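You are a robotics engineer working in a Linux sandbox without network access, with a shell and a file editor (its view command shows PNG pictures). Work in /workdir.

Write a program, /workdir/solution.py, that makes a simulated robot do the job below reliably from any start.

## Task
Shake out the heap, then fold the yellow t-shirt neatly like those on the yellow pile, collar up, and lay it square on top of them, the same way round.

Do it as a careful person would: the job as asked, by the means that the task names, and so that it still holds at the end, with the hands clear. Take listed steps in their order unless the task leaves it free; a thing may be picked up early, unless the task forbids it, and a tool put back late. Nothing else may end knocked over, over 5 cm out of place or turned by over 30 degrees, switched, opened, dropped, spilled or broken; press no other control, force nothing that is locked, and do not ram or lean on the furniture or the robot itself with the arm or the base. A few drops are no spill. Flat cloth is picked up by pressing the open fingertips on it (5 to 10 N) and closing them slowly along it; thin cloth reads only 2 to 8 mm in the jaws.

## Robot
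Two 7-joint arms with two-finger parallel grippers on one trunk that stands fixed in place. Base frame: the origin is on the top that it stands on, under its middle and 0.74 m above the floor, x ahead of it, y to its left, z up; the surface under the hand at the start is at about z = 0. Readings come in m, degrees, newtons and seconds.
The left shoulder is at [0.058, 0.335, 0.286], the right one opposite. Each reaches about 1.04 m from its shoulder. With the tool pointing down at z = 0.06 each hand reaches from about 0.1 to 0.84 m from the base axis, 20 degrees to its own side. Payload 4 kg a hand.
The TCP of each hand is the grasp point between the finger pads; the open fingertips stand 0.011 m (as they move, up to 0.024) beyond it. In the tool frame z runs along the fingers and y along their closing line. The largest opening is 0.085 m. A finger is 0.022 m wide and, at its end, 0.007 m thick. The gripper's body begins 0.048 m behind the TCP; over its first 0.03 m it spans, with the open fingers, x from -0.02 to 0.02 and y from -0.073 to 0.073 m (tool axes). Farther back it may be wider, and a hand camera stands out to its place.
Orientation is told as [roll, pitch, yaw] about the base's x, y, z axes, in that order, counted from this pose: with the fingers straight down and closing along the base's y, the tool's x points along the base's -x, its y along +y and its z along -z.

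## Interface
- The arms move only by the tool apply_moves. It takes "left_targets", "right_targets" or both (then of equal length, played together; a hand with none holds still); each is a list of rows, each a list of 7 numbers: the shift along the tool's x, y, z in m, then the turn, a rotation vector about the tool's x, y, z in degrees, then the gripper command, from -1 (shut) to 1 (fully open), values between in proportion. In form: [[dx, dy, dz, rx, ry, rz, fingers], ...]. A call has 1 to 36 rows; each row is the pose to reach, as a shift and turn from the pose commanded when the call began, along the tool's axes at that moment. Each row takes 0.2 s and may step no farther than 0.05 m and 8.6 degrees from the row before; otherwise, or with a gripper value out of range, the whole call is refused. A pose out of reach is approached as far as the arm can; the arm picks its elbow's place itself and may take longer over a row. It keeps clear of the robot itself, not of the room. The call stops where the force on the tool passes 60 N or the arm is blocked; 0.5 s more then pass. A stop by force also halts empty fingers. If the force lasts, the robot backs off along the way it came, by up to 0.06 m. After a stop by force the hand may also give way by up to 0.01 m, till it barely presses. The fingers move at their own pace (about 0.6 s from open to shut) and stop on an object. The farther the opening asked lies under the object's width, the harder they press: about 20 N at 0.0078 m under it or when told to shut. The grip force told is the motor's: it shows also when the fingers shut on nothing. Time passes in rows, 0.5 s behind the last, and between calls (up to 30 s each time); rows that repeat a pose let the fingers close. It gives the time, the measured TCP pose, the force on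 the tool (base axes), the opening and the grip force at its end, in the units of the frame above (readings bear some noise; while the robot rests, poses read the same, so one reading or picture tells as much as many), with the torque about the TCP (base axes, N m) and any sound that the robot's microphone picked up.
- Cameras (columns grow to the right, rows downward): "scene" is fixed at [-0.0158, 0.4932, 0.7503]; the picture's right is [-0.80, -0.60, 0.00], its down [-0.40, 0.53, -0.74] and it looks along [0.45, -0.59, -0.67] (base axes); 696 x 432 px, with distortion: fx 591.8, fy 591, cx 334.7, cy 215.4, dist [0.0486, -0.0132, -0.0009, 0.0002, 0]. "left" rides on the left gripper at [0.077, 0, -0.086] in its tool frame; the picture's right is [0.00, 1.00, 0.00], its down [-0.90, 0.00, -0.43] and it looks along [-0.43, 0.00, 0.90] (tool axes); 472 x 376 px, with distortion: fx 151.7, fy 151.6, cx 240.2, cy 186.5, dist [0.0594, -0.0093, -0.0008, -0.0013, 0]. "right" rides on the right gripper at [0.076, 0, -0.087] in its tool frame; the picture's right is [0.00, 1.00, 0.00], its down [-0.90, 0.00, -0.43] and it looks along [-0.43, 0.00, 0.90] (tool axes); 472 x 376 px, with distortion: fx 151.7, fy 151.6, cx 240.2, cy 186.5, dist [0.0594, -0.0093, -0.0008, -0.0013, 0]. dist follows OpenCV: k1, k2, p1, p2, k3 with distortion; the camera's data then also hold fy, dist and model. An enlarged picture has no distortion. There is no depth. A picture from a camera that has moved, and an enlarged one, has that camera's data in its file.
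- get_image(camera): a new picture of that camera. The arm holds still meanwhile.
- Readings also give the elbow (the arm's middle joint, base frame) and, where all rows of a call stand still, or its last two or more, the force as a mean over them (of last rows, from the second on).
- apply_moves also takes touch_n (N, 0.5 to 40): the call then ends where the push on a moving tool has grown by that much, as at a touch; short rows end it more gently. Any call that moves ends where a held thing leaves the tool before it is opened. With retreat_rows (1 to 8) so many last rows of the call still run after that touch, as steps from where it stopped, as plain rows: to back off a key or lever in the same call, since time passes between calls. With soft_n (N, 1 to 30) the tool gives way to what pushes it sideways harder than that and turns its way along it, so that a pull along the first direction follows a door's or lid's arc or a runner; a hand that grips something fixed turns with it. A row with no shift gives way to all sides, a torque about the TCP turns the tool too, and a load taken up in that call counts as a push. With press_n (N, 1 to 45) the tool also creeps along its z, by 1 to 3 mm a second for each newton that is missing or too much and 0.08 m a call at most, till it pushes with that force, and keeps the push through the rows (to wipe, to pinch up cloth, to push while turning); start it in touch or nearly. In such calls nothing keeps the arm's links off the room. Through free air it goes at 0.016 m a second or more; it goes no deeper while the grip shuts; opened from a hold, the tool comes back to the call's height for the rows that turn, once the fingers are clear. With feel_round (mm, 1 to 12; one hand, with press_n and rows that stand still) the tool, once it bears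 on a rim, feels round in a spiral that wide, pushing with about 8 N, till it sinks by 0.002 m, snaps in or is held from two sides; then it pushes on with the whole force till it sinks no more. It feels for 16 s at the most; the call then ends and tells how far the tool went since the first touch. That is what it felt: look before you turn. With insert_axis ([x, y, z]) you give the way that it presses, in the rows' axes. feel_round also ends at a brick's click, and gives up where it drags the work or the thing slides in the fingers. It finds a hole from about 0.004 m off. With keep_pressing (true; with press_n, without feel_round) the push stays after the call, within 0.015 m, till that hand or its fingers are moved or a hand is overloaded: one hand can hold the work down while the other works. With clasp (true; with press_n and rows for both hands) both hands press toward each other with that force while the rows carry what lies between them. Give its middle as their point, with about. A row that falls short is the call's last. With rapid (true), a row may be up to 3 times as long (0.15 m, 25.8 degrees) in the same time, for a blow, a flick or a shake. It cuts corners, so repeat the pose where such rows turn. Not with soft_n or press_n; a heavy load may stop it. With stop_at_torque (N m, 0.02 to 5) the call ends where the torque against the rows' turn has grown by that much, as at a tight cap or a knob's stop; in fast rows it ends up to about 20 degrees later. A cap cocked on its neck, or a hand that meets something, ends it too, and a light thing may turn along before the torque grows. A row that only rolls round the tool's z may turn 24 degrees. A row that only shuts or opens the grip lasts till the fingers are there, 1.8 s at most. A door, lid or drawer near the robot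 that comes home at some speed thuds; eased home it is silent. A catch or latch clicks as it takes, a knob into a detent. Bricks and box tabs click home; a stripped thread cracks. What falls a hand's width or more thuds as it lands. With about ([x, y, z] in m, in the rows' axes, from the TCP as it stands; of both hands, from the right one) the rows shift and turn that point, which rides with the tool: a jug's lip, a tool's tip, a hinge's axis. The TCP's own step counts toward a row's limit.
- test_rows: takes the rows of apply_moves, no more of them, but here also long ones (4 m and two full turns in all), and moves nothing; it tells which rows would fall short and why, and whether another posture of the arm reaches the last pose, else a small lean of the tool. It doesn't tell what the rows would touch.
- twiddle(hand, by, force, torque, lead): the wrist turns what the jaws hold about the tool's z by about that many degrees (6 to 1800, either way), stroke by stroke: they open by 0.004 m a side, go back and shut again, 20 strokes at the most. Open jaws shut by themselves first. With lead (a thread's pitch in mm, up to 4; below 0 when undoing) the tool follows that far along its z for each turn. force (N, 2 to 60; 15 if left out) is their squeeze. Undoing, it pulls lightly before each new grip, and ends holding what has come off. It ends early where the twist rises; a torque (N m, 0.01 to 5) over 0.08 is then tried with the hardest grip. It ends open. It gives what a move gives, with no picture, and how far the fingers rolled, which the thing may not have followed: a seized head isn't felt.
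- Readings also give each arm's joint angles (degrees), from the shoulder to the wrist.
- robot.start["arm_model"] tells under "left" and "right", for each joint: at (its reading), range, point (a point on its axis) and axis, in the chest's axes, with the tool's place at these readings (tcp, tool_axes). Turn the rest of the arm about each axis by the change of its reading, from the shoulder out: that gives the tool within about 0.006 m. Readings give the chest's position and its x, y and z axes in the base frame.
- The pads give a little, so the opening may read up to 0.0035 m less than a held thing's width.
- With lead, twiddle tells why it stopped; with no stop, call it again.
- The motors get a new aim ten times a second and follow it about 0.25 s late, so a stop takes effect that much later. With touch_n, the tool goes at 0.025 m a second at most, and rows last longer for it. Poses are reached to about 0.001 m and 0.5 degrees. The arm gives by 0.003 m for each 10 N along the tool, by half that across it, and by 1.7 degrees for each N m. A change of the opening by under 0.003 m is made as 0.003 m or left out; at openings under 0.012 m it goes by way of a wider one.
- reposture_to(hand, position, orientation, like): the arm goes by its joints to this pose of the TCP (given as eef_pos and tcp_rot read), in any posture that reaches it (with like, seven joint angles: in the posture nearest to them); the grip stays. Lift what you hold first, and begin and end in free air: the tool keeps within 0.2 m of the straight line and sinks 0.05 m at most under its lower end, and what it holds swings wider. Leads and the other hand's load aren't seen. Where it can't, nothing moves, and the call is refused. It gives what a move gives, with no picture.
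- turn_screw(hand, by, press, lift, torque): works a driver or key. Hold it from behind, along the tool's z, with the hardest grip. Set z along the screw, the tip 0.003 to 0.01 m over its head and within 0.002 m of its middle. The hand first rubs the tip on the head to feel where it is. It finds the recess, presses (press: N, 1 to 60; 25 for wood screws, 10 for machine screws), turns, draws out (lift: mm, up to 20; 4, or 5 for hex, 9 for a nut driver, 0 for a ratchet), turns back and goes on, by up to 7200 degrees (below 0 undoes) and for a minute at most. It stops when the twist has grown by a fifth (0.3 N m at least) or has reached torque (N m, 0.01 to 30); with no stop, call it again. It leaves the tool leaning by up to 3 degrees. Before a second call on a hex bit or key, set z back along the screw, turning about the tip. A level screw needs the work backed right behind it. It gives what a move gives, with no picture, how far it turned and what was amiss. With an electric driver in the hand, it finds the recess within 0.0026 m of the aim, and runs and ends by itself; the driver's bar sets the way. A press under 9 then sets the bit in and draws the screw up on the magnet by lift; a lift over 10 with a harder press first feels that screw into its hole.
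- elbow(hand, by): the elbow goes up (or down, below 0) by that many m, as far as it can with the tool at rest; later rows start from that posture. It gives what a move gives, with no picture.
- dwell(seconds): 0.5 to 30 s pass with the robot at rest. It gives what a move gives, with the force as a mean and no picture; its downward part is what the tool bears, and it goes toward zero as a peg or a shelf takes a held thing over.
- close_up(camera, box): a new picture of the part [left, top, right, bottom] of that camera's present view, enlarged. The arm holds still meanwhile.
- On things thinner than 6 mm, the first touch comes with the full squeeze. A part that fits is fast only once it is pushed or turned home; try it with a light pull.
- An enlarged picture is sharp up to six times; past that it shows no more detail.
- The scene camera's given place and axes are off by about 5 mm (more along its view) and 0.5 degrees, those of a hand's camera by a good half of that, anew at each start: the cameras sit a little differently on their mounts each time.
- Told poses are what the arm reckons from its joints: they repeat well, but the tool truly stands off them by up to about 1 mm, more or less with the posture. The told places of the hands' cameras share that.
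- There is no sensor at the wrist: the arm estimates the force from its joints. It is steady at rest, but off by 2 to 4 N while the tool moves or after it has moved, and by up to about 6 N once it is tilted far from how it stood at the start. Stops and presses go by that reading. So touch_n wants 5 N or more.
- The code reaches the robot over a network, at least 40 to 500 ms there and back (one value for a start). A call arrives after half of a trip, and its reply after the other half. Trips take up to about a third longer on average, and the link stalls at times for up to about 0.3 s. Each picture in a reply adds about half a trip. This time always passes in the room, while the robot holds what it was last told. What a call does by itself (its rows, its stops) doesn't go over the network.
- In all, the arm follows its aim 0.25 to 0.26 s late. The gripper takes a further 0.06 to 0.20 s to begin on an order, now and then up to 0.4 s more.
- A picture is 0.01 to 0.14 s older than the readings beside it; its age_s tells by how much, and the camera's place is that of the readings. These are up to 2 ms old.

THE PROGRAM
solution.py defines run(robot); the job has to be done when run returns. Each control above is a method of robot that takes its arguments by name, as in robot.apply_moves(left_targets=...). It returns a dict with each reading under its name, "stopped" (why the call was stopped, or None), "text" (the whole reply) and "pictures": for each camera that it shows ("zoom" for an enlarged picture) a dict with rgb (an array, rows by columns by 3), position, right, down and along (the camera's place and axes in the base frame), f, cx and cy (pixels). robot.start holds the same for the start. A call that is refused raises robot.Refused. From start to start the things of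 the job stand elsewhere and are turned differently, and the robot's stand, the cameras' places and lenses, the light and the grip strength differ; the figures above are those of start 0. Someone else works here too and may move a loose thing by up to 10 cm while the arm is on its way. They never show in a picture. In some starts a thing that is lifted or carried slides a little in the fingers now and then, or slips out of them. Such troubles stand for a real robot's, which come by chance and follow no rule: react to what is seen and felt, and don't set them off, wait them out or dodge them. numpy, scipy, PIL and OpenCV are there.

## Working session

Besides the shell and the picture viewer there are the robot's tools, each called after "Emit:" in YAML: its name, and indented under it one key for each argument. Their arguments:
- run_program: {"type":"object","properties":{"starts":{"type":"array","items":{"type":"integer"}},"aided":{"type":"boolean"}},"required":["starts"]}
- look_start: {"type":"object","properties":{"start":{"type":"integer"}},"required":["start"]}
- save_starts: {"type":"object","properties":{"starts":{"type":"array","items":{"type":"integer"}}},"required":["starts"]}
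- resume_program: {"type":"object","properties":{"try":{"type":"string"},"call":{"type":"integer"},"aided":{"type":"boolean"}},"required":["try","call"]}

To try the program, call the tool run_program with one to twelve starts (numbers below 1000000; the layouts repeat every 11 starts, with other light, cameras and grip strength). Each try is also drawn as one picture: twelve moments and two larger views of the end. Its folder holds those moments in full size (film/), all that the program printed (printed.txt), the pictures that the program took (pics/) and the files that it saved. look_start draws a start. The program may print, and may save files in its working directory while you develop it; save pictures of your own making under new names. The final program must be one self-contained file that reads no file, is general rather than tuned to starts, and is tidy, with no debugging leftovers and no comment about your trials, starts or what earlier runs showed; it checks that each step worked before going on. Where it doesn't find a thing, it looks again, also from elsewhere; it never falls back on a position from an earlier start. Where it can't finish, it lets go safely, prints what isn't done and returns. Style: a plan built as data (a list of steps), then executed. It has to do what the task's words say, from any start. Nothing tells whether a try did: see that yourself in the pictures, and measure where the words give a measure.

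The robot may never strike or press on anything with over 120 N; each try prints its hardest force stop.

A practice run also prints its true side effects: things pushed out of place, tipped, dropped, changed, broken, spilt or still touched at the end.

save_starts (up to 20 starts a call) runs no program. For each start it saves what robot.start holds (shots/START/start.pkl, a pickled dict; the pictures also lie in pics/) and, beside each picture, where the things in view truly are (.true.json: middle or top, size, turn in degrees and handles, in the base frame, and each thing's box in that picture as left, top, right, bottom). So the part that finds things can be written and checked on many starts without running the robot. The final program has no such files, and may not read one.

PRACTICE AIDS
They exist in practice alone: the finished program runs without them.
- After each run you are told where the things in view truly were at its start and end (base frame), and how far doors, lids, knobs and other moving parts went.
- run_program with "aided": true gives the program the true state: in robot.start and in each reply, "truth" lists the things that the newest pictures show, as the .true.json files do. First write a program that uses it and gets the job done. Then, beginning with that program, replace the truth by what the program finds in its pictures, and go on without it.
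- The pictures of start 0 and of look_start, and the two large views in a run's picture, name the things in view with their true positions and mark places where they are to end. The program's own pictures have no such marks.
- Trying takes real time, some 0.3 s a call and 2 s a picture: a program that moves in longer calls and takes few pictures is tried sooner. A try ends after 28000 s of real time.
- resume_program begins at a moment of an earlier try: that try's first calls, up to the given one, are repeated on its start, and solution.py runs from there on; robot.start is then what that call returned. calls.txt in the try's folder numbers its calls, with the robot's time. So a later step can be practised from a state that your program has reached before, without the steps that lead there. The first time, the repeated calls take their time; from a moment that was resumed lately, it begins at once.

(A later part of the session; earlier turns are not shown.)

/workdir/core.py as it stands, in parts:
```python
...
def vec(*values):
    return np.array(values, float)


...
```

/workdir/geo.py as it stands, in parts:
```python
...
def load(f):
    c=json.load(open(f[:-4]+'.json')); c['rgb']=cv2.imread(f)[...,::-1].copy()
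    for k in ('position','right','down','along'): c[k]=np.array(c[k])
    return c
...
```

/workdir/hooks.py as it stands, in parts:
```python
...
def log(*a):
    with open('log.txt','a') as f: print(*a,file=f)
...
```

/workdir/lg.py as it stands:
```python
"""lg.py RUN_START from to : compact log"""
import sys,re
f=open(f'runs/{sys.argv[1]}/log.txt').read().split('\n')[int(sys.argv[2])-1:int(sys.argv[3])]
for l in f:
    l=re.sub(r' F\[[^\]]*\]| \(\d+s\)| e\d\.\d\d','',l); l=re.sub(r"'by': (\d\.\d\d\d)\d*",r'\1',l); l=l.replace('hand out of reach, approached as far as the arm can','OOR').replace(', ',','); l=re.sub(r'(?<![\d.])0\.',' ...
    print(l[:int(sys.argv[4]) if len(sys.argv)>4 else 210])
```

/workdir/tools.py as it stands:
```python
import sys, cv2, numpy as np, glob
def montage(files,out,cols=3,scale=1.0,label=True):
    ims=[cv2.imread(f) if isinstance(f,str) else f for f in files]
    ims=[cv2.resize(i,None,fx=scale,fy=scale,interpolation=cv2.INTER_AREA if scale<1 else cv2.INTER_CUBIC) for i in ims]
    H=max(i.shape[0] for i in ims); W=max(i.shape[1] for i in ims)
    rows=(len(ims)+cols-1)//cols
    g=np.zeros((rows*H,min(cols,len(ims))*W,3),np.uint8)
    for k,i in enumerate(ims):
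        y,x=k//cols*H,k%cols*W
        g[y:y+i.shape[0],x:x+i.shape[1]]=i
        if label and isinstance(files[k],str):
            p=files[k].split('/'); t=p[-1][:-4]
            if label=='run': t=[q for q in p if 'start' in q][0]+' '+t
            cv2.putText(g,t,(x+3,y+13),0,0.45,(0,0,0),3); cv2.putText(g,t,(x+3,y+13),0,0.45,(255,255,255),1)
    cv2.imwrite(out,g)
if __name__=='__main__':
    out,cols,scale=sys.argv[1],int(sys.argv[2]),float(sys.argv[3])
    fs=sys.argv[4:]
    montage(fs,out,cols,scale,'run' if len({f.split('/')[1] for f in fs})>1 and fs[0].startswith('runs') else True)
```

```bash
cd /workdir; cat src/e_cloth.py; cat e3.py
```

```text
# ---------------------------------------------------------------- the shirts

PILE_SIZE = vec(0.2, 0.18)           # a folded shirt: collar to fold, side to side
PILE_TOP = 0.04
NECKLINE = 0.025                     # least contrast of a front neckline
STITCHING = 0.045                    # and of a hem's stitches
HALF_LENGTH, HALF_WIDTH = 0.195, 0.146
FOLD_LINE = 0.088                    # the side folds, from the middle of the shirt
HEM_BITE = 0.024                     # cloth taken into the fingers beside the hem
STRIP_GRIP = 0.072                   # the two grips on the folded strip, from its middle
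ARMHOLE = vec(0.095, 0.135)          # middle of the armhole seam, from the middle of the shirt


class Outline:
    """A yellow thing in a picture, seen from above."""

    def __init__(self, picture, grid, mask, shown):
        self.picture, self.grid, self.mask = picture, grid, mask
        self.points = grid.xy[mask]
        self.centre = self.points.mean(0)
        self.area = len(self.points) * grid.cell ** 2
        rim = morph(mask, cv2.MORPH_DILATE, 2)
        self.whole = shown[rim].all() and not (rim[[0, -1]].any() or rim[:, [0, -1]].any())
        self.edge = grid.xy[mask & ~ndimage.binary_erosion(mask)]

    def covers(self, xy):
        return self.grid.sample(self.mask.view(np.uint8), xy)

    def farthest(self, score):
        """The point of the edge that scores most."""
        return self.edge[np.argmax(score)]

    def inside(self, tip):
        """The spot at which to pinch a tip."""
        return self.points[length(self.points - tip) < 0.03].mean(0)

    def corners(self):
        """The sharp tips of the outline."""
        kernel = disc(15).astype(np.float32)
        share = cv2.filter2D(self.mask.astype(np.float32), -1, kernel / kernel.sum())
        share = self.grid.sample(share, self.edge)
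        found = []
        for k in np.argsort(share):
            if share[k] < 0.42 and all(length(self.edge[k] - tip) > 0.04 for tip in found):
                found.append(self.edge[k])
        return found

    def rectangle(self):
        """The place and size of the smallest rectangle around it."""
        centre, size, angle = cv2.minAreaRect(self.edge.astype(np.float32))
        return Place(vec(*centre), angle), vec(*size) + self.grid.cell


def find_outline(picture, centre, z, half, pile=None):
    """The outline of the yellow thing about a point, leaving out the pile; None if there is none."""
    grid = Grid(Place(centre, 0.0), half, 0.002)
    rgb, shown = grid.view(picture, z)
    yellow = is_yellow(rgb) & shown
    if pile:
        eye = picture["position"]
        for level in (0.0, PILE_TOP):
            xy = eye[:2] + (grid.xy - eye[:2]) * (eye[2] - level) / (eye[2] - z)
            yellow &= (abs(pile.local(xy)) > PILE_SIZE / 2 + 0.008).any(-1)
    found = pieces(morph(yellow, cv2.MORPH_OPEN, 2), 1500)
    if not found:
        return None
    nearness = np.exp(-(length(grid.xy - centre) / 0.15) ** 2)
    mask = max(found, key=lambda piece: nearness[piece].sum())
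    return Outline(picture, grid, ndimage.binary_fill_holes(mask), shown)


def neckline_contrast(picture, collar, z):
    """How dark a line runs where a front neckline would, below a place at the collar's tips."""
    sweep, size = np.meshgrid(np.linspace(-65, 65, 41), np.linspace(0.04, 0.095, 45))
    light, best = blur(brightness(picture), 0.8), 0.0
    for ahead, left, wide in itertools.product((-0.01, 0, 0.01), np.linspace(-0.012, 0.012, 7),
                                               (0.72, 0.8, 0.9)):
        curve = toward(sweep) * size[..., None]
        xy = collar.at(ahead - curve[..., 0], left + wide * curve[..., 1])
        column, row, _ = project(picture, raised(xy, z))
        rings = cv2.remap(light, column, row, cv2.INTER_LINEAR)
        rings = ndimage.gaussian_filter1d(rings, 4, axis=0) - rings
        best = max(best, np.median(rings, 1)[5:-5].max())
    return best


def as_folded(outline, z, tolerance):
    """The place of a neatly folded shirt with its collar ahead, or None if the outline is no such thing."""
    place, size = outline.rectangle()
    ways = [Place(place.centre, wrapped(place.angle + 90 * k)) for k in range(4)]
    contrast = [neckline_contrast(outline.picture, Place(way.at(size[k % 2] / 2), way.angle), z)
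                for k, way in enumerate(ways)]
    best = np.argmax(contrast)
    neat = (outline.whole and contrast[best] > NECKLINE and outline.area > 0.82 * size.prod()
            and abs(np.roll(size, best) - PILE_SIZE).max() < tolerance)
    return ways[best] if neat else None


def patch(place, ahead, left):
    """Points that fill a rectangle, given by its ranges in a place's frame."""
    return place.at(*np.meshgrid(np.linspace(*ahead, 15), np.linspace(*left, 15)))


def stitching(outline, hem, half):
    """How dark a line runs all along an edge, a finger's breadth inside it."""
    stations = np.linspace(0.02 - half, half - 0.02, 48)
    edge = np.polyval(np.polyfit(stations, extent(outline, hem, 0, stations)[:, 0], 3), stations)
    xy = hem.at(edge + np.linspace(0.002, 0.022, 21)[:, None], stations)
    column, row, _ = project(outline.picture, raised(xy, 0.004))
    light = cv2.remap(brightness(outline.picture), column, row, cv2.INTER_LINEAR)
    light = ndimage.gaussian_filter1d(light.reshape(21, 8, 6).mean(-1), 0.8, axis=0)
    dark = np.minimum(light[:-8], light[8:]) - light[4:-4]
    return np.sort(dark.max(0))[1] * (abs(edge).max() < 0.025)


def find_hem(outline):
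    """The place of a shirt whose hem lies open in the outline, or None."""
    best, found = 0.16, None
    for a, b in itertools.permutations(outline.corners(), 2):
        half = length(a - b) / 2
        if not 0.12 < half < 0.16:
            continue
        hem = Place((a + b) / 2, bearing(a - b) - 90)
        wrong = (2 * (1 - outline.covers(patch(hem, (0.015, 0.15), (0.012 - half, half - 0.012))).mean())
                 + outline.covers(patch(hem, (-0.045, -0.018), (-half, half))).mean()
                 + sum(outline.covers(patch(hem, (0, 0.12), (side * 0.165, side * 0.19))).mean()
                       for side in (1, -1)) / 2
                 + abs(half - HALF_WIDTH) * 3)
        if wrong < 1 and stitching(outline, hem, half) > STITCHING:
            wrong /= 6
        if wrong < best:
            best, found = wrong, Place(hem.at(HALF_LENGTH), hem.angle)
    return found


def extent(outline, place, axis, stations):
    """Where the cloth begins and ends along an axis of a place, at stations on the other axis."""
    points = place.local(outline.points)
    rows = [points[abs(points[:, 1 - axis] - station) < 0.004, axis] for station in stations]
    return np.array([(row.min(), row.max()) if len(row) else (0, 0) for row in rows])


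def centred(outline, place, stations):
    """A shirt's place, set true by its sides at stations along it, and by its hem."""
    slope, offset = theilslopes(extent(outline, place, 1, stations).mean(1), stations)[:2]
    place = Place(place.at(0, offset), place.angle + np.degrees(np.arctan(slope)))
    hem = np.median(extent(outline, place, 0, np.linspace(-0.07, 0.07, 7))[:, 0])
    return Place(place.at(hem + HALF_LENGTH), place.angle)


def strip_ends(outline, place):
    """Where a shirt with its sides folded in begins and ends, under each of the two hands that take it."""
    return np.median([extent(outline, place, 0, SIDES * (STRIP_GRIP + off))
                      for off in (-0.006, 0, 0.006)], 0).T


def lies_flat(outline, place):
    """Whether the whole shirt lies open at a place, with both sleeves showing."""
    points = place.local(outline.points)
    body = outline.covers(patch(place, (-0.18, 0.135), (-0.125, 0.125))).mean()
    sleeves = min(((points[:, 1] * side > HALF_WIDTH + 0.004) & (points[:, 0] > 0.03)).sum()
                  for side in SIDES)
    return (body > 0.985 and abs(points[:, 0].max() - HALF_LENGTH) < 0.02
            and sleeves * outline.grid.cell ** 2 > 0.0006)


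def face_of(outline, place):
    """0 for a shirt that lies flat and face down, 1 for one face up, None if it is not flat."""
    if not lies_flat(outline, place):
        return None
    points = place.local(outline.points)
    collar = Place(place.at(points[abs(points[:, 1]) < 0.07, 0].max()), place.angle)
    return int(neckline_contrast(outline.picture, collar, 0.004) > NECKLINE)


def hem_corners(outline, place):
    """The spots at which to pinch the side seams, just above the hem."""
    stations = np.arange(0.02, 0.06, 0.005) - HALF_LENGTH
    reach = extent(outline, place, 1, stations)[:, ::-1] * SIDES
    first = (reach > reach.max(0) - 0.012).argmax(0)
    return place.at(stations[first], SIDES * (reach[first, (0, 1)] - HEM_BITE))


def folded_to(outline, place, side):
    """Whether a shirt lies smooth and straight, with one side folded in."""
    stations = np.linspace(-0.175, 0.15, 27)
    edge = extent(outline, place, 1, stations)[:, int(side > 0)] * side
    ends = np.median(extent(outline, place, 0, np.linspace(-0.06, 0.06, 7)), 0)
    return abs(edge - FOLD_LINE).max() < 0.02 and abs(abs(ends) - HALF_LENGTH).max() < 0.03


def cuff_of(outline, place, side):
    """The middle of a sleeve's end."""
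    points = place.local(outline.points)
    sleeve = outline.points[(points[:, 1] * side > HALF_WIDTH + 0.004) & (points[:, 0] > -0.02)]
    way = unit(sleeve.mean(0) - place.at(ARMHOLE[0], side * (ARMHOLE[1] - 0.04)))
    reach = sleeve @ way
    end = sleeve[reach > reach.max() - 0.025]
    middle = end.mean(0)
    return middle + way * ((end - middle)[abs((end - middle) @ across(way)) < 0.012] @ way).max(initial=0)


def next_tips(outline, left_at):
    """Two tips by which to lift a shirt that was last laid down by one or two of its tips."""
    farthest = outline.farthest
    if len(left_at) == 1:
        far = farthest(length(outline.edge - left_at[0]))
        return far, farthest(length(outline.edge - far))
    line = Place(left_at.mean(0), bearing(left_at[0] - left_at[1]))
    along, depth = line.local(outline.edge).T
    depth = depth * np.sign(line.local(outline.centre)[1])
    corners = [farthest(depth + side * 0.55 * along) for side in (1, -1)]
    depths = abs(line.local(vec(*corners))[:, 1])
    if length(corners[0] - corners[1]) > 0.17 and depths.min() > 0.24:
        return corners
    far = farthest(depth)
    return far, farthest(length(outline.edge - far) - 2 * excess(depth - 0.05))

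import sys; sys.path.insert(0,'/workdir')
import core, hooks, traceback
hooks.install(); hooks.LIMIT[0]=40*60
from core import *
from hooks import log, STATE, R
K=hooks.START
ft,af,tr=core.folded_to,core.as_folded,core.transfer
core.folded_to=lambda *a: ft(*a) or True
J=[]
half=Job.fold_in_half
def fold_in_half(job):
    strip=job.shirt
    try: half(job)
    except Trouble as e:
        if job.shirt is not None: raise
        p,size=job.outline.rectangle()
        if abs(size-.195).max()>.05: raise
        log('SOFT half'); job.shirt=Place(p.centre,strip.angle+180+(p.angle-strip.angle+45)%90-45)
Job.fold_in_half=fold_in_half
def transfer2(bundle,pile,hem=.09):
    h=tr(bundle,pile,hem)
    if K//2%2: h=h._replace(grip=Grip(h.grip.outward,.042,7,0.,.6,7))
    return h
core.transfer=transfer2
def run(robot):
    core.HEM_BITE=[.022,.028][K%2]
    try: core.run(hooks.Spy(robot))
    except Exception as e: hooks.log(traceback.format_exc()); print('CRASH',repr(e)[:80])
```

```bash
cd /workdir; cat last.py; cat hooks.py; python3 lg.py 022_start128 0 260 170 | head -90
```

```text
"""last.py RUN n starts.. : last n looks (not the pile's) in the shirt's frame at 1 px/1.6 mm"""
import sys,glob,pickle,re
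from core import *
from tools import montage
ims=[]; n=int(sys.argv[2])
for k in sys.argv[3:]:
    d=f'runs/{sys.argv[1]}_start{k}'; L=open(d+'/log.txt').read()
    hems=re.findall(r'< find_hem P\(\[([-\d.]+), ([-\d.]+)\],([-\d]+)\)',L); pile=pickle.load(open(d+'/room.pkl','rb'))[1]
    n0=L[:L.rindex('> take',0,L.rindex('< cuff_of',0,L.rindex('< cuff_of'))+200) if 0 else L.rindex('< cuff_of',0,L.rindex('< cuff_of'))].count('< look')
    if not hems:
        t=pickle.load(open(f'{d}/o{n0:02d}.pkl','rb'))[4]; hem=np.array(t['own_corners'])[:2,:2].mean(0); a=bearing(vec(*t['neck'][:2])-hem); hems=[(*(hem+toward(a)*.195),a)]
    p=Place(vec(*hems[-1][:2]),float(hems[-1][2])); fs=sorted(glob.glob(d+'/o*.pkl')); row=[]
    for f in fs[::-1]:
        pic,target,radius,z,t=pickle.load(open(f,'rb')); on=length(target-pile.centre)<.04
        if on and z<.05: continue
        q=pile if on else Place(p.at(.09),p.angle) if radius<.2 else p; half=.15 if radius<.2 else .24
        g=Grid(q,half,half/150); im=np.ascontiguousarray(g.view(pic,z)[0][::-1,::-1,::-1])
        if on: cv2.rectangle(im,(60,50),(240,250),(255,0,0),1)
        if t:
            for c,col in zip(t['own_corners']+[t['neck']],[(0,0,255)]*2+[(0,200,0)]*2+[(255,255,255)]): cv2.circle(im,tuple(int(300-v) for v in g.index(vec(*c[:2]))[::-1]),3,col,1)
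        cv2.putText(im,f"{k}.{f[-6:-4]} {t and t['top_z']}",(2,12),0,.45,(255,255,255),1); row.append(im)
        if len(row)==n: break
    ims+=row[::-1]
montage(ims,'tmp/m.png',n if n>3 else 2*n,1)
"""development logging around core"""
import os,re,time,numpy as np,cv2,pickle
import core
START=int((re.findall(r'start(\d+)',os.getcwd()) or [0])[0])
T0=time.time(); LIMIT=[1e9]
def log(*a):
    with open('log.txt','a') as f: print(*a,file=f)
def R(v,n=3): return np.round(np.asarray(v,float),n).tolist()
class Spy:
    def __init__(s,robot): s.r=robot; s.start=robot.start; s.Refused=robot.Refused; s.n=0; s.truth=None
    def __getattr__(s,name):
        def call(**kw):
            if time.time()-T0>LIMIT[0]: raise SystemError('dev time cap')
            t=time.time()
            try: a=getattr(s.r,name)(**kw); s.n+=1
            except s.Refused as e: log('! refused',name,str(e)[:200]); raise
            if 'left_eef_pos' in a:
                extra=[l for l in a['text'].split('\n') if not re.match(r'(time_s|left_|right_|chest|left joints|right joints|stops so)',l) and l]
                rows=len(kw.get('left_targets') or kw.get('right_targets') or [])
                log(f'  #{s.n}',name[:5],rows,{k:v for k,v in kw.items() if 'targets' not in k} or '',f"t{a['time_s']} ({time.time()-t:.0f}s)",extra or '',*[f"{h[0]} {R(a[h+'_eef_pos'])} F{[round(v) for v in a[h+'_wrist_force']]} w{a[h+'_gripper_width']} J{[round(v) for v in a[h+'_joint angles']]} e{a[h+'_elbow'][2]:.2f} |".replace(', ',',') for h in core.HANDS])
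            for t in a.get('truth',[]):
                if t['name']=='yellow t-shirt' and name=='close_up': s.truth=t; log(f'  #{s.n} truth',t['own_corners'],t['neck'],t['lies_open'],t['top_z'])
            return a
        return call
import functools
from core import *
STATE={'n':0,'outline':None,'marks':[],'label':''}
def draw():
    o=STATE['outline']
    if o is None: return
    g=o.grid; rgb,_=g.view(o.picture,STATE.get('z',0.005)); im=rgb[...,::-1].copy()
    px=lambda xy:tuple(int(round(v)) for v in g.index(np.asarray(xy)[:2])[::-1])
    for xy,col in STATE['marks']: cv2.circle(im,px(xy),3,col,1)
    c=np.round(g.index(o.centre)).astype(int); h=min(150,int(g.half/g.cell)); im=cv2.copyMakeBorder(im,h,h,h,h,0)[c[0]:c[0]+2*h,c[1]:c[1]+2*h]
    im=cv2.resize(np.ascontiguousarray(im[::-1,::-1]),(300,300),interpolation=cv2.INTER_CUBIC)
    t=f"{START}.{STATE['n']} {STATE['label']}"; cv2.putText(im,t,(2,14),0,0.5,(0,0,0),3); cv2.putText(im,t,(2,14),0,0.5,(255,255,255),1)
    cv2.imwrite(f"v{STATE['n']:02d}.png",im)
def fmt(v):
    if isinstance(v,Place): return f'P({R(v.centre)},{v.angle:.0f})'
    if isinstance(v,Haul): return 'Haul'+str(v.hands)+'->'+str(R(v.way(v.points,v.hands or (0,1)[:len(v.points)])[1][-1].points,2))
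    if isinstance(v,np.ndarray): return str(R(v))
    if isinstance(v,(tuple,list)): return '('+','.join(map(fmt,v))+')'
    if isinstance(v,float): return f'{v:.3f}'
    if isinstance(v,Outline): return f'O({R(v.centre)},{v.area:.4f},{v.whole})'
    return str(v)[:40]
def trace(owner,name,before=None,after=None,quiet=False):
    f=getattr(owner,name)
    @functools.wraps(f)
    def g(*a,**k):
        if before: before(*a,**k)
        if not quiet and isinstance(owner,type): log('>',name,*[fmt(v) for v in a[1:]],k or '')
        try: r=f(*a,**k)
        except Exception as e:
            if not getattr(e,'told',0): log('!',name,repr(e)); e.told=1; STATE['label']+=' !'+str(e)[:14]; draw()
            raise
        if after: after(r,*a,**k)
        if not quiet and r is not None: log('<',name,fmt(r))
        return r
    setattr(owner,name,g)
NAMES=np.repeat('far near bend+ bend- twist tw cross apartL apartR trunk floor lean'.split(),[2,2,2,2,2,2,1,20,20,32,28,2]).tolist()+(['clutter']*16+['tall']*16+['wall']*16)*2
def install():
    def looked(o,arms,target,radius,z,*a,**k):
        STATE.update(n=STATE['n']+1,outline=o,marks=[],label='',z=z); t=getattr(arms.robot,'truth',None)
        if t: STATE['marks']=[(p,(0,0,255)) for p in t['own_corners'][:2]]+[(p,(0,200,0)) for p in t['own_corners'][2:]]+[(t['neck'],(255,255,255))]
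        draw(); pickle.dump((o.picture,target,radius,z,t),open(f"o{STATE['n']:02d}.pkl",'wb'))
    def taking(arms,points,grip,hold):
        STATE['marks']+=[(p,(255,0,0)) for p in points]
        STATE['label']+=' '+('one' if len(points)==1 else 'tips' if grip.outward is None else 'edge')+f'{hold.cost:.0f}'; draw()
    fit=core.fit_path
    def fit2(aims,straining,stiffness=1.0):
        path,c=fit(aims,straining,stiffness)
        if stiffness==1.0:
            s=strain(path,straining.keywords['room']); k,i=np.unravel_index(s.argmax(),s.shape)
            if s.max()>1.5: log('  strain',round(s.max(),1),NAMES[i],i,'at',k,'of',len(path),R(path[k],2))
        return path,c
    core.fit_path=fit2
    def ran(steps,arms,path):
        if steps<len(path)-1:
            el,ang=arms.joints.along(arms.angles(),path); s=strain(path,arms.room,el)[steps+1]; i=s.argmax()
            log('  drift',steps,'of',len(path)-1,round(s.max(),1),NAMES[i],i,R(ang[steps+1],0))
    trace(Handler,'look',after=looked); trace(Handler,'take',before=taking); trace(Handler,'stretch'); trace(Arms,'clear_run',after=ran,quiet=True)
    trace(Outline,'rectangle')
    for n in ('check_hold',): trace(Handler,n,quiet=True)
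    for n in ('follow','go','play'): trace(Arms,n,quiet=True)
    trace(Job,'put_down'); trace(Job,'take',quiet=True)
    for n in ('find_hem','face_of','as_folded','cuff_of','neckline_contrast','folded_to'): trace(core,n)
    trace(Layout,'next_lay')
    def surveyed(r,job): pickle.dump((job.arms.room,job.pile,job.centre,job.layout),open('room.pkl','wb')); log('zone',fmt(job.layout.zone))
    trace(Job,'survey',after=surveyed,quiet=True)
    for i,st in enumerate(core.PLAN):
        def act(job,*a,st=st):
            log('== STEP',st.name,'t',job.arms.reading['time_s'])
            try: getattr(job,st.action.__name__)(*a)
            except Exception as e: log('!! STEP',st.name,repr(e)); print('!!',st.name[:12],str(e)[:60]); raise
        core.PLAN[i]=st._replace(action=act)
```

```bash
cd /workdir; cat lg.py; cat hemlaid.py; python3 lg.py 022_start128 0 260 170 | head -90; grep -n "next_lay\|face_of\|truth" runs/022_start128/log.txt | cut -c1-200 | head -40
```

```text
"""lg.py RUN_START from to : compact log"""
import sys,re
f=open(f'runs/{sys.argv[1]}/log.txt').read().split('\n')[int(sys.argv[2])-1:int(sys.argv[3])]
for l in f:
    l=re.sub(r' F\[[^\]]*\]| \(\d+s\)| e\d\.\d\d','',l); l=re.sub(r"'by': (\d\.\d\d\d)\d*",r'\1',l); l=l.replace('hand out of reach, approached as far as the arm can','OOR').replace(', ',','); l=re.sub(r'(?<![\d.])0\.','.',l); l=re.sub(r'(\d)\.0(?=[,\]])',r'\1',l)
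    print(l[:int(sys.argv[4]) if len(sys.argv)>4 else 210])
"""hemlaid.py RUN... : looks that follow a hem lay, in the shirt's frame"""
import sys,glob,pickle,re
from core import *
from tools import montage
ims=[]
for run in sys.argv[1:]:
  for d in sorted(glob.glob(f'runs/{run}_start*')):
    n=0; after=False
    for l in open(d+'/log.txt'):
        if l.startswith('> next_lay'): after=True
        if l.startswith('< look'):
            n+=1
            if after:
                after=False; pic,target,radius,z,t=pickle.load(open(f'{d}/o{n:02d}.pkl','rb'))
                c=np.array(t['own_corners']); hem=c[:2,:2].mean(0); a=bearing(vec(*t['neck'][:2])-hem); p=Place(hem+toward(a)*.195,a)
                g=Grid(p,.25,.002); im=np.ascontiguousarray(g.view(pic,.005)[0][::-1,::-1,::-1])
                for q in c[2:]: cv2.circle(im,tuple(int(250-v) for v in g.index(q[:2])[::-1]),3,(0,200,0),1)
                cv2.putText(im,f"{d.split('start')[1]}.{n} {t['lies_open']} {t['top_z']}",(2,12),0,.42,(255,255,255),1); ims.append(im)
print(len(ims)); montage(ims[:int(__import__('os').environ.get('N',24))],'tmp/m.png',6,1)
13:  #20 truth [[0.262, -0.236, 0.002], [0.196, -0.246, 0.002], [0.164, -0.185, 0.002], [0.27, -0.156, 0.001]] [0.191, -0.183, 0.038] 0.2 0.098
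24:  #23 truth [[0.262, -0.236, 0.002], [0.196, -0.246, 0.002], [0.164, -0.185, 0.002], [0.27, -0.156, 0.001]] [0.191, -0.183, 0.038] 0.2 0.098
52:  #36 truth [[0.437, -0.152, 0.007], [0.378, -0.197, 0.004], [0.379, -0.13, 0.002], [0.41, -0.028, 0.001]] [0.291, -0.146, 0.002] 0.29 0.059
65:  #46 truth [[0.452, -0.037, 0.039], [0.603, -0.167, 0.005], [0.59, -0.024, 0.007], [0.225, -0.167, 0.016]] [0.386, -0.017, 0.016] 0.47 0.039
90:  #62 truth [[0.259, 0.04, 0.004], [0.523, 0.078, 0.002], [0.632, -0.087, 0.011], [0.234, -0.224, 0.026]] [0.417, -0.08, 0.021] 0.65 0.03
93:> next_lay [[0.515, 0.062], [0.286, 0.02]] P([0.431, -0.132],-80) None 
94:< next_lay (101.935,Haul(0, 1)->[[0.44, 0.14], [0.57, -0.09]])
116:  #77 truth [[0.554, -0.106, 0.016], [0.419, 0.126, 0.018], [0.219, 0.004, 0.02], [0.435, -0.241, 0.005]] [0.248, -0.147, 0.002] 0.76 0.032
119:> next_lay [[0.558, -0.071], [0.441, 0.117]] P([0.351, -0.069],-148) None 
120:< next_lay (100.454,Haul(1, 0)->[[0.57, -0.09], [0.44, 0.14]])
137:  #90 truth [[0.55, -0.093, 0.031], [0.429, 0.13, 0.024], [0.191, 0.087, 0.01], [0.388, -0.194, 0.001]] [0.244, -0.144, 0.002] 0.84 0.038
154:  #101 truth [[0.251, 0.11, 0.002], [0.516, 0.137, 0.01], [0.539, -0.096, 0.028], [0.379, -0.038, 0.014]] [0.415, -0.219, 0.018] 0.73 0.05
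157:> next_lay [[0.502, 0.119], [0.277, 0.093]] P([0.409, -0.068],-83) None 
158:< next_lay (102.277,Haul(0, 1)->[[0.44, 0.14], [0.57, -0.09]])
192:  #122 truth [[0.55, -0.098, 0.013], [0.418, 0.124, 0.021], [0.192, 0.072, 0.009], [0.417, -0.185, 0.001]] [0.251, -0.148, 0.002] 0.82 0.034
195:> next_lay [[0.56, -0.071], [0.443, 0.12]] P([0.351, -0.065],-149) None 
196:< next_lay (100.449,Haul(1, 0)->[[0.57, -0.09], [0.44, 0.14]])
213:  #135 truth [[0.555, -0.101, 0.022], [0.424, 0.122, 0.031], [0.263, 0.034, 0.007], [0.401, -0.204, 0.001]] [0.245, -0.132, 0.002] 0.8 0.034
230:  #146 truth [[0.311, 0.068, 0.002], [0.494, 0.129, 0.002], [0.606, -0.134, 0.01], [0.311, -0.144, 0.001]] [0.382, -0.206, 0.003] 0.7 0.053
233:> next_lay [[0.303, 0.077], [0.321, -0.191]] P([0.487, -0.05],4) None 
234:< next_lay (101.701,Haul(0, 1)->[[0.44, 0.14], [0.57, -0.09]])
262:  #164 truth [[0.392, 0.101, 0.004], [0.292, 0.05, 0.002], [0.321, -0.179, 0.008], [0.455, -0.098, 0.043]] [0.548, -0.132, 0.002] 0.56 0.048
295:  #188 truth [[0.575, 0.049, 0.002], [0.588, -0.074, 0.009], [0.316, -0.161, 0.017], [0.423, 0.123, 0.001]] [0.283, -0.039, 0.009] 0.73 0.036
316:  #202 truth [[0.537, 0.102, 0.005], [0.274, 0.048, 0.01], [0.296, -0.187, 0.03], [0.625, -0.098, 0.011]] [0.41, -0.101, 0.006] 0.68 0.031
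319:> next_lay [[0.53, 0.08], [0.3, 0.032]] P([0.45, -0.116],-78) None 
320:< next_lay (101.912,Haul(0, 1)->[[0.44, 0.14], [0.57, -0.09]])
339:  #216 truth [[0.415, 0.129, 0.02], [0.553, -0.098, 0.022], [0.375, -0.237, 0.013], [0.206, 0.088, 0.009]] [0.251, -0.137, 0.002] 0.81 0.033
342:> next_lay [[0.558, -0.068], [0.448, 0.128]] P([0.35, -0.054],-151) None 
343:< next_lay (100.433,Haul(1, 0)->[[0.57, -0.09], [0.44, 0.14]])
360:  #229 truth [[0.416, 0.128, 0.019], [0.55, -0.094, 0.038], [0.376, -0.243, 0.021], [0.256, 0.065, 0.001]] [0.251, -0.147, 0.002] 0.79 0.044
```

```bash
cd /workdir; N=36 python3 hemlaid.py 022; python3 lg.py 022_start128 88 120 250
```

```text
44
> look [.397,.008] .290 .005 P([.373,.265],31) 
  #60 apply 11  t141.9  l [.359,.044,.472] w.0295 J[60,15,25,60,-6,106,6] | r [.27,-.379,.404] w.0305 J[-46,-14,-22,99,-5,94,24] |
  #62 truth [[.259,.04,.004],[.523,.078,.002],[.632,-.087,.011],[.234,-.224,.026]] [.417,-.08,.021] .65 .03
< look O([.419,-.065],.0761,True)
< find_hem P([.431,-.132],-80)
> next_lay [[.515,.062],[.286,.02]] P([.431,-.132],-80) None 
< next_lay (101.935,Haul(0,1)->[[.44,.14],[.57,-.09]])
> take [[.515,.062],[.286,.02]] ([[.984,.18],[-.984,-.18]],.030,0,.000,.600,7) (5.135,(0,1),(100.382,100.382)) 
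  drift 4 of 11 .0 far 0 [[51,23,23,78,-8,80,33],[-59,-18,-69,115,-20,74,-40]]
  #63 apply 5  t145.1  l [.424,.05,.352] w.0295 J[55,20,26,74,-9,87,27] | r [.272,-.231,.309] w.0305 J[-54,-19,-55,113,-16,80,-23] |
  drift 0 of 7 .0 far 0 [[52,23,25,78,-9,81,33],[-61,-21,-69,115,-21,75,-37]]
  #64 elbow 0 {'hand': 'right',.020} t146.9  l [.423,.05,.353] w.0295 J[55,20,26,75,-8,86,26] | r [.272,-.232,.31] w.0305 J[-24,-11,-38,113,-8,76,-38] |
  drift 4 of 7 2.7 twist 9 [[40,39,19,80,-13,62,59],[28,30,-41,107,22,51,-156]]
  #65 apply 6  t149.5  l [.509,.062,.193] w.0295 J[43,35,20,81,-12,66,53] | r [.273,-.034,.185] w.0305 J[30,19,-28,112,8,52,-128] |
  #66 apply 5  t151.1  l [.531,.065,.029] w.0295 J[39,50,16,86,-16,46,63] | r [.271,.016,.029] w.0305 J[48,39,-14,114,17,28,-152] |
  #67 apply 11 {'press_n': 7} t153.9  l [.524,.062,.026] w.0029 J[39,49,15,88,-16,44,62] | r [.279,.02,.026] w.0029 J[48,40,-14,113,17,28,-152] |
< take [[.524,.062],[.279,.02]]
  #68 apply 26  t159.8  l [.291,.042,.443] w.0029 J[79,9,35,74,-5,100,-75] | r [.411,-.166,.439] w.0029 J[14,11,-14,70,3,99,3] |
> stretch .262 
  #69 apply 2  t160.8  l [.288,.046,.442] w.0029 J[80,8,35,74,-5,100,-75] | r [.412,-.17,.44] w.0029 J[13,11,-14,70,3,99,3] |
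  #70 apply 2  t161.8  l [.286,.051,.442] w.0029 J[80,7,35,75,-4,99,-76] | r [.415,-.174,.439] w.0029 J[13,11,-14,70,2,99,4] |
< stretch .254
  #71 apply 7 {'rapid': True} t164.0  l [.286,.051,.442] w.0029 J[80,7,36,75,-5,99,-76] | r [.415,-.174,.44] w.0029 J[13,11,-14,70,3,99,4] |
  #72 apply 18  t168.4  l [.437,.141,.038] w.0029 J[19,37,2,118,-34,24,-14] | r [.569,-.091,.033] w.0029 J[6,57,-13,74,-13,58,24] |
  #73 apply 3  t169.6  l [.443,.128,.042] w.0295 J[22,37,3,116,-34,25,-17] | r [.562,-.079,.039] w.03 J[8,56,-14,75,-13,57,23] |
  #74 apply 4  t171.0  l [.444,.138,.14] w.0295 J[26,25,10,112,-25,41,-26] | r [.57,-.093,.137] w.03 J[6,49,-14,70,-13,69,20] |
> look [.324,-.075] .290 .005 P([.373,.265],31) 
  #75 apply 10  t174.4  l [.271,.381,.403] w.0295 J[19,-16,22,101,6,94,3] | r [.29,-.109,.474] w.03 J[24,3,-21,73,1,104,-1] |
  #77 truth [[.554,-.106,.016],[.419,.126,.018],[.219,.004,.02],[.435,-.241,.005]] [.248,-.147,.002] .76 .032
< look O([.382,-.049],.0882,True)
< find_hem P([.351,-.069],-148)
> next_lay [[.558,-.071],[.441,.117]] P([.351,-.069],-148) None 
< next_lay (100.454,Haul(1,0)->[[.57,-.09],[.44,.14]])
```

View /workdir/tmp/m.png

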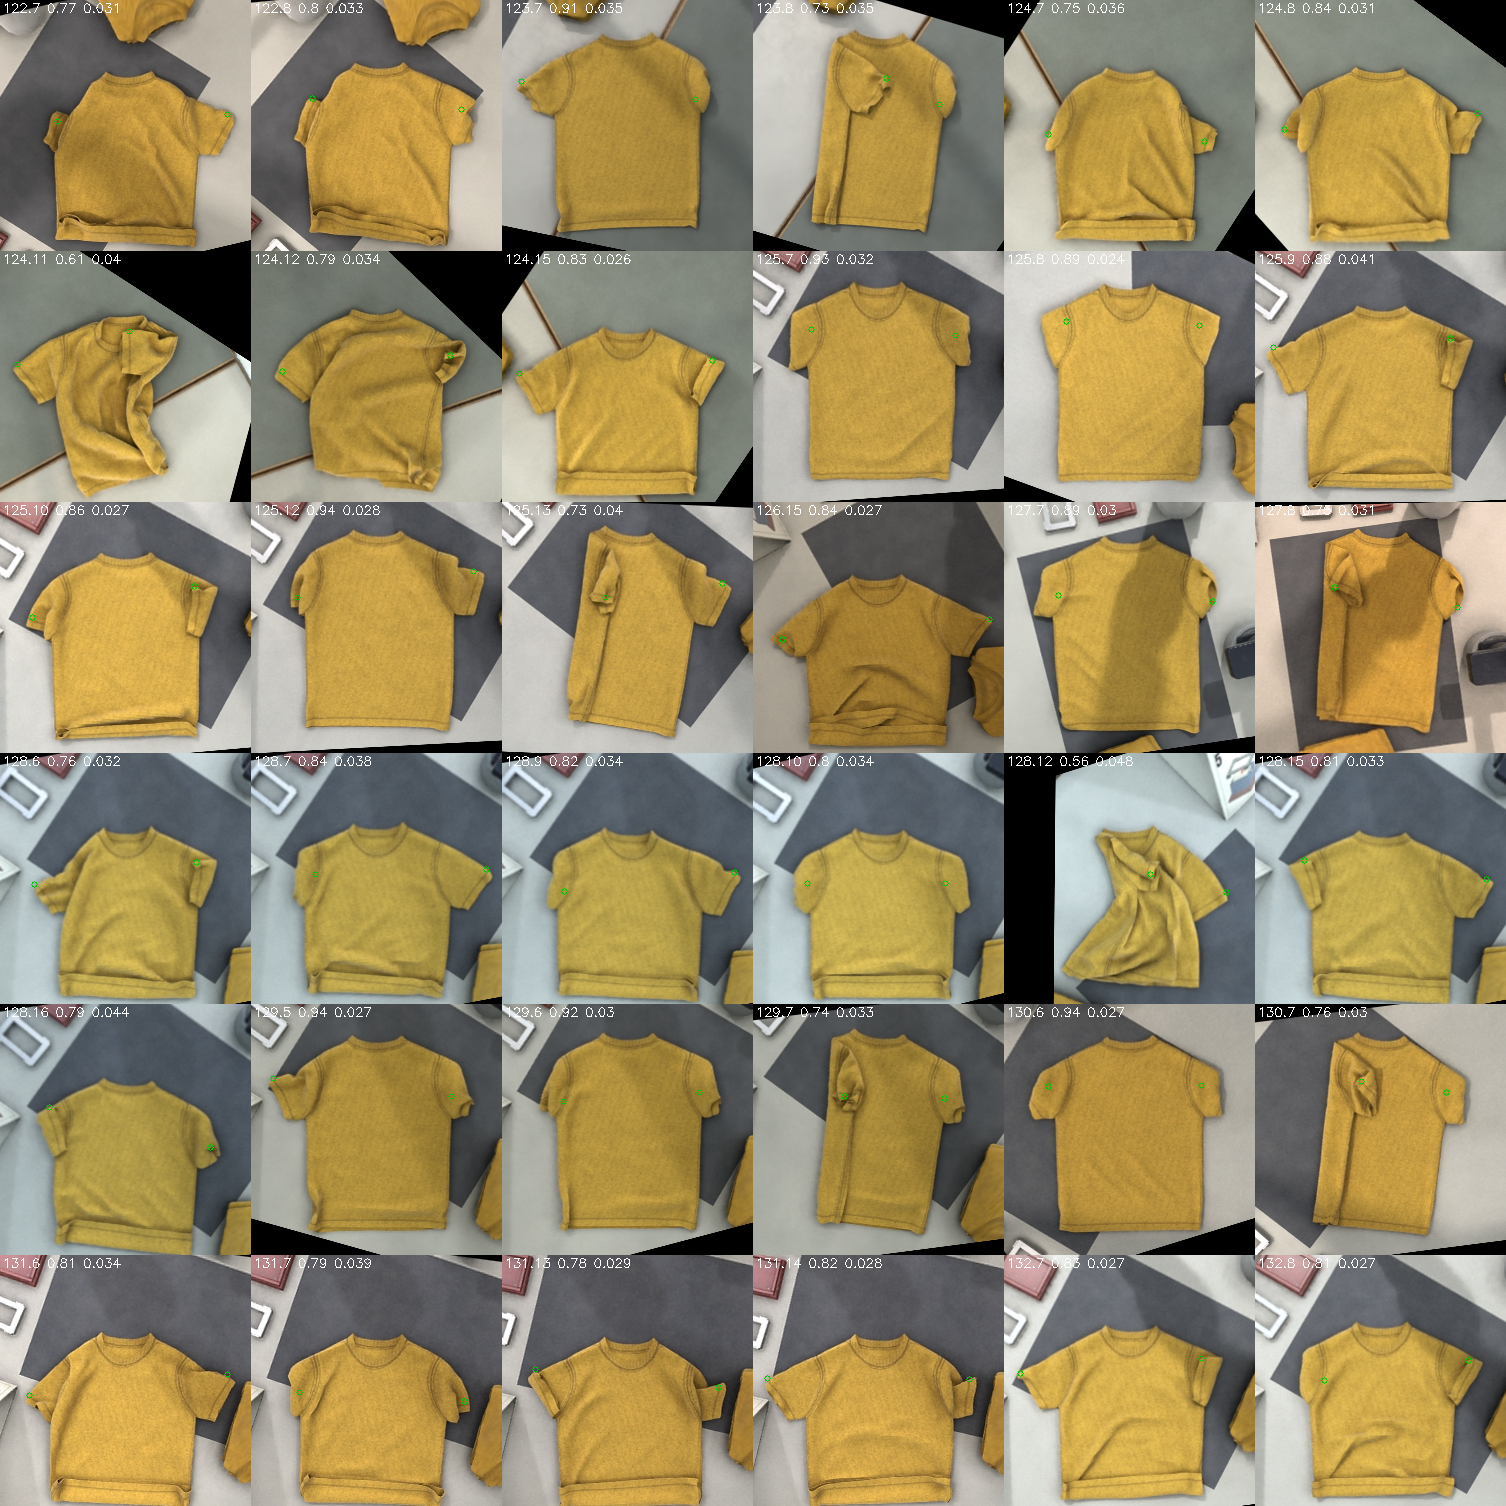

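```bash
cd /workdir; grep -A12 "^def hem_corners" tmp/src_021/e_cloth.py; grep -A6 "^def by_hem" tmp/src_021/f_haul.py; grep -n "HEM_BITE\|HEM_SPAN" tmp/src_021/*.py e2.py | head; cat > tmp/flips.py <<'E'
import sys,glob,pickle,re
from core import *
for d in sorted(glob.glob(f'runs/{sys.argv[1]}_start*')):
    n=0; after=False; prev=None; out=[]
    for l in open(d+'/log.txt'):
        if l.startswith('> next_lay'): after=True
        if l.startswith('< look'):
            n+=1; t=pickle.load(open(f'{d}/o{n:02d}.pkl','rb'))[4]
            if not t: continue
            c=np.array(t['own_corners'])[:2,:2]; f=np.sign(np.cross(np.r_[c[0]-c[1],0],np.r_[vec(*t['neck'][:2])-c[1],0])[2])
            if after: out.append(f"{n}:{'flip' if f!=prev else 'same'}")
            after=False; prev=f
    print(d[-3:],*out)
E
PYTHONPATH=. python3 tmp/flips.py 022;  PYTHONPATH=. python3 tmp/flips.py 021; N=36 python3 hemlaid.py 021
```

```text
def hem_corners(outline, place):
    """The spots at which to pinch the ends of the hem."""
    stations = SIDES * (HALF_WIDTH - 0.022)
    return place.at(extent(outline, place, 0, stations)[:, 0] + 0.017, stations + SIDES * 0.006)


def cuff_of(outline, place, side):
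    """The middle of a sleeve's end."""
    points = place.local(outline.points)
    sleeve = outline.points[(points[:, 1] * side > HALF_WIDTH + 0.004) & (points[:, 0] > -0.02)]
    way = unit(sleeve.mean(0) - place.at(ARMHOLE[0], side * (ARMHOLE[1] - 0.04)))
    reach = sleeve @ way
    end = sleeve[reach > reach.max() - 0.025]
def by_hem(points, shirt, goal, hands, flip):
    ends = goal.at(0.008 - HALF_LENGTH, (-SIDES if flip else SIDES) * HEM_SPAN / 2)
    grip = Grip(-toward(shirt.angle), 0.028)
    return spreading(points, grip, shirt.centre, lambda _: ends, goal, 0.39, hands, HEM_SPAN)


def folding(points, grip, crease, floor):
tmp/src_021/f_haul.py:18:HEM_SPAN, TIP_SPAN = 0.275, 0.41     # between the hands when they lay the hem, or two far tips
tmp/src_021/f_haul.py:153:    ends = goal.at(0.008 - HALF_LENGTH, (-SIDES if flip else SIDES) * HEM_SPAN / 2)
tmp/src_021/f_haul.py:155:    return spreading(points, grip, shirt.centre, lambda _: ends, goal, 0.39, hands, HEM_SPAN)
21Traceback (most recent call last):
  File "/workdir/tmp/flips.py", line 2, in <module>
    from core import *
  File "/workdir/core.py", line 12, in <module>
    import cv2
ModuleNotFoundError: No module named 'cv2'
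Traceback (most recent call last):
  File "/workdir/tmp/flips.py", line 2, in <module>
    from core import *
  File "/workdir/core.py", line 12, in <module>
    import cv2
ModuleNotFoundError: No module named 'cv2'
```

```bash
cd /workdir; echo $PYTHONPATH; cp tmp/flips.py flips.py; python3 flips.py 022; python3 flips.py 021
```

```text
122 7:flip 8:same
123 7:same 8:same
124 7:flip 8:same 11:flip 12:flip 15:flip
125 7:same 8:same 9:flip 10:same 12:same 13:same
126 15:flip
127 7:same 8:same
128 6:flip 7:same 9:flip 10:same 12:flip 15:flip 16:same
129 5:same 6:same 7:same
130 6:same 7:same
131 6:flip 7:same 13:flip 14:same
132 7:flip 8:same 14:flip 15:same
136 6:same 7:same 8:flip 9:same 13:same 14:same
110 12:flip 13:same
111 6:same 7:same
112
113 9:flip 10:flip
114 10:same 12:same
115 7:same 8:same 9:same
116 7:flip 8:same
117 9:same 10:same
118 8:same 9:flip 10:same
119 14:same
120
121 10:flip 11:same
```

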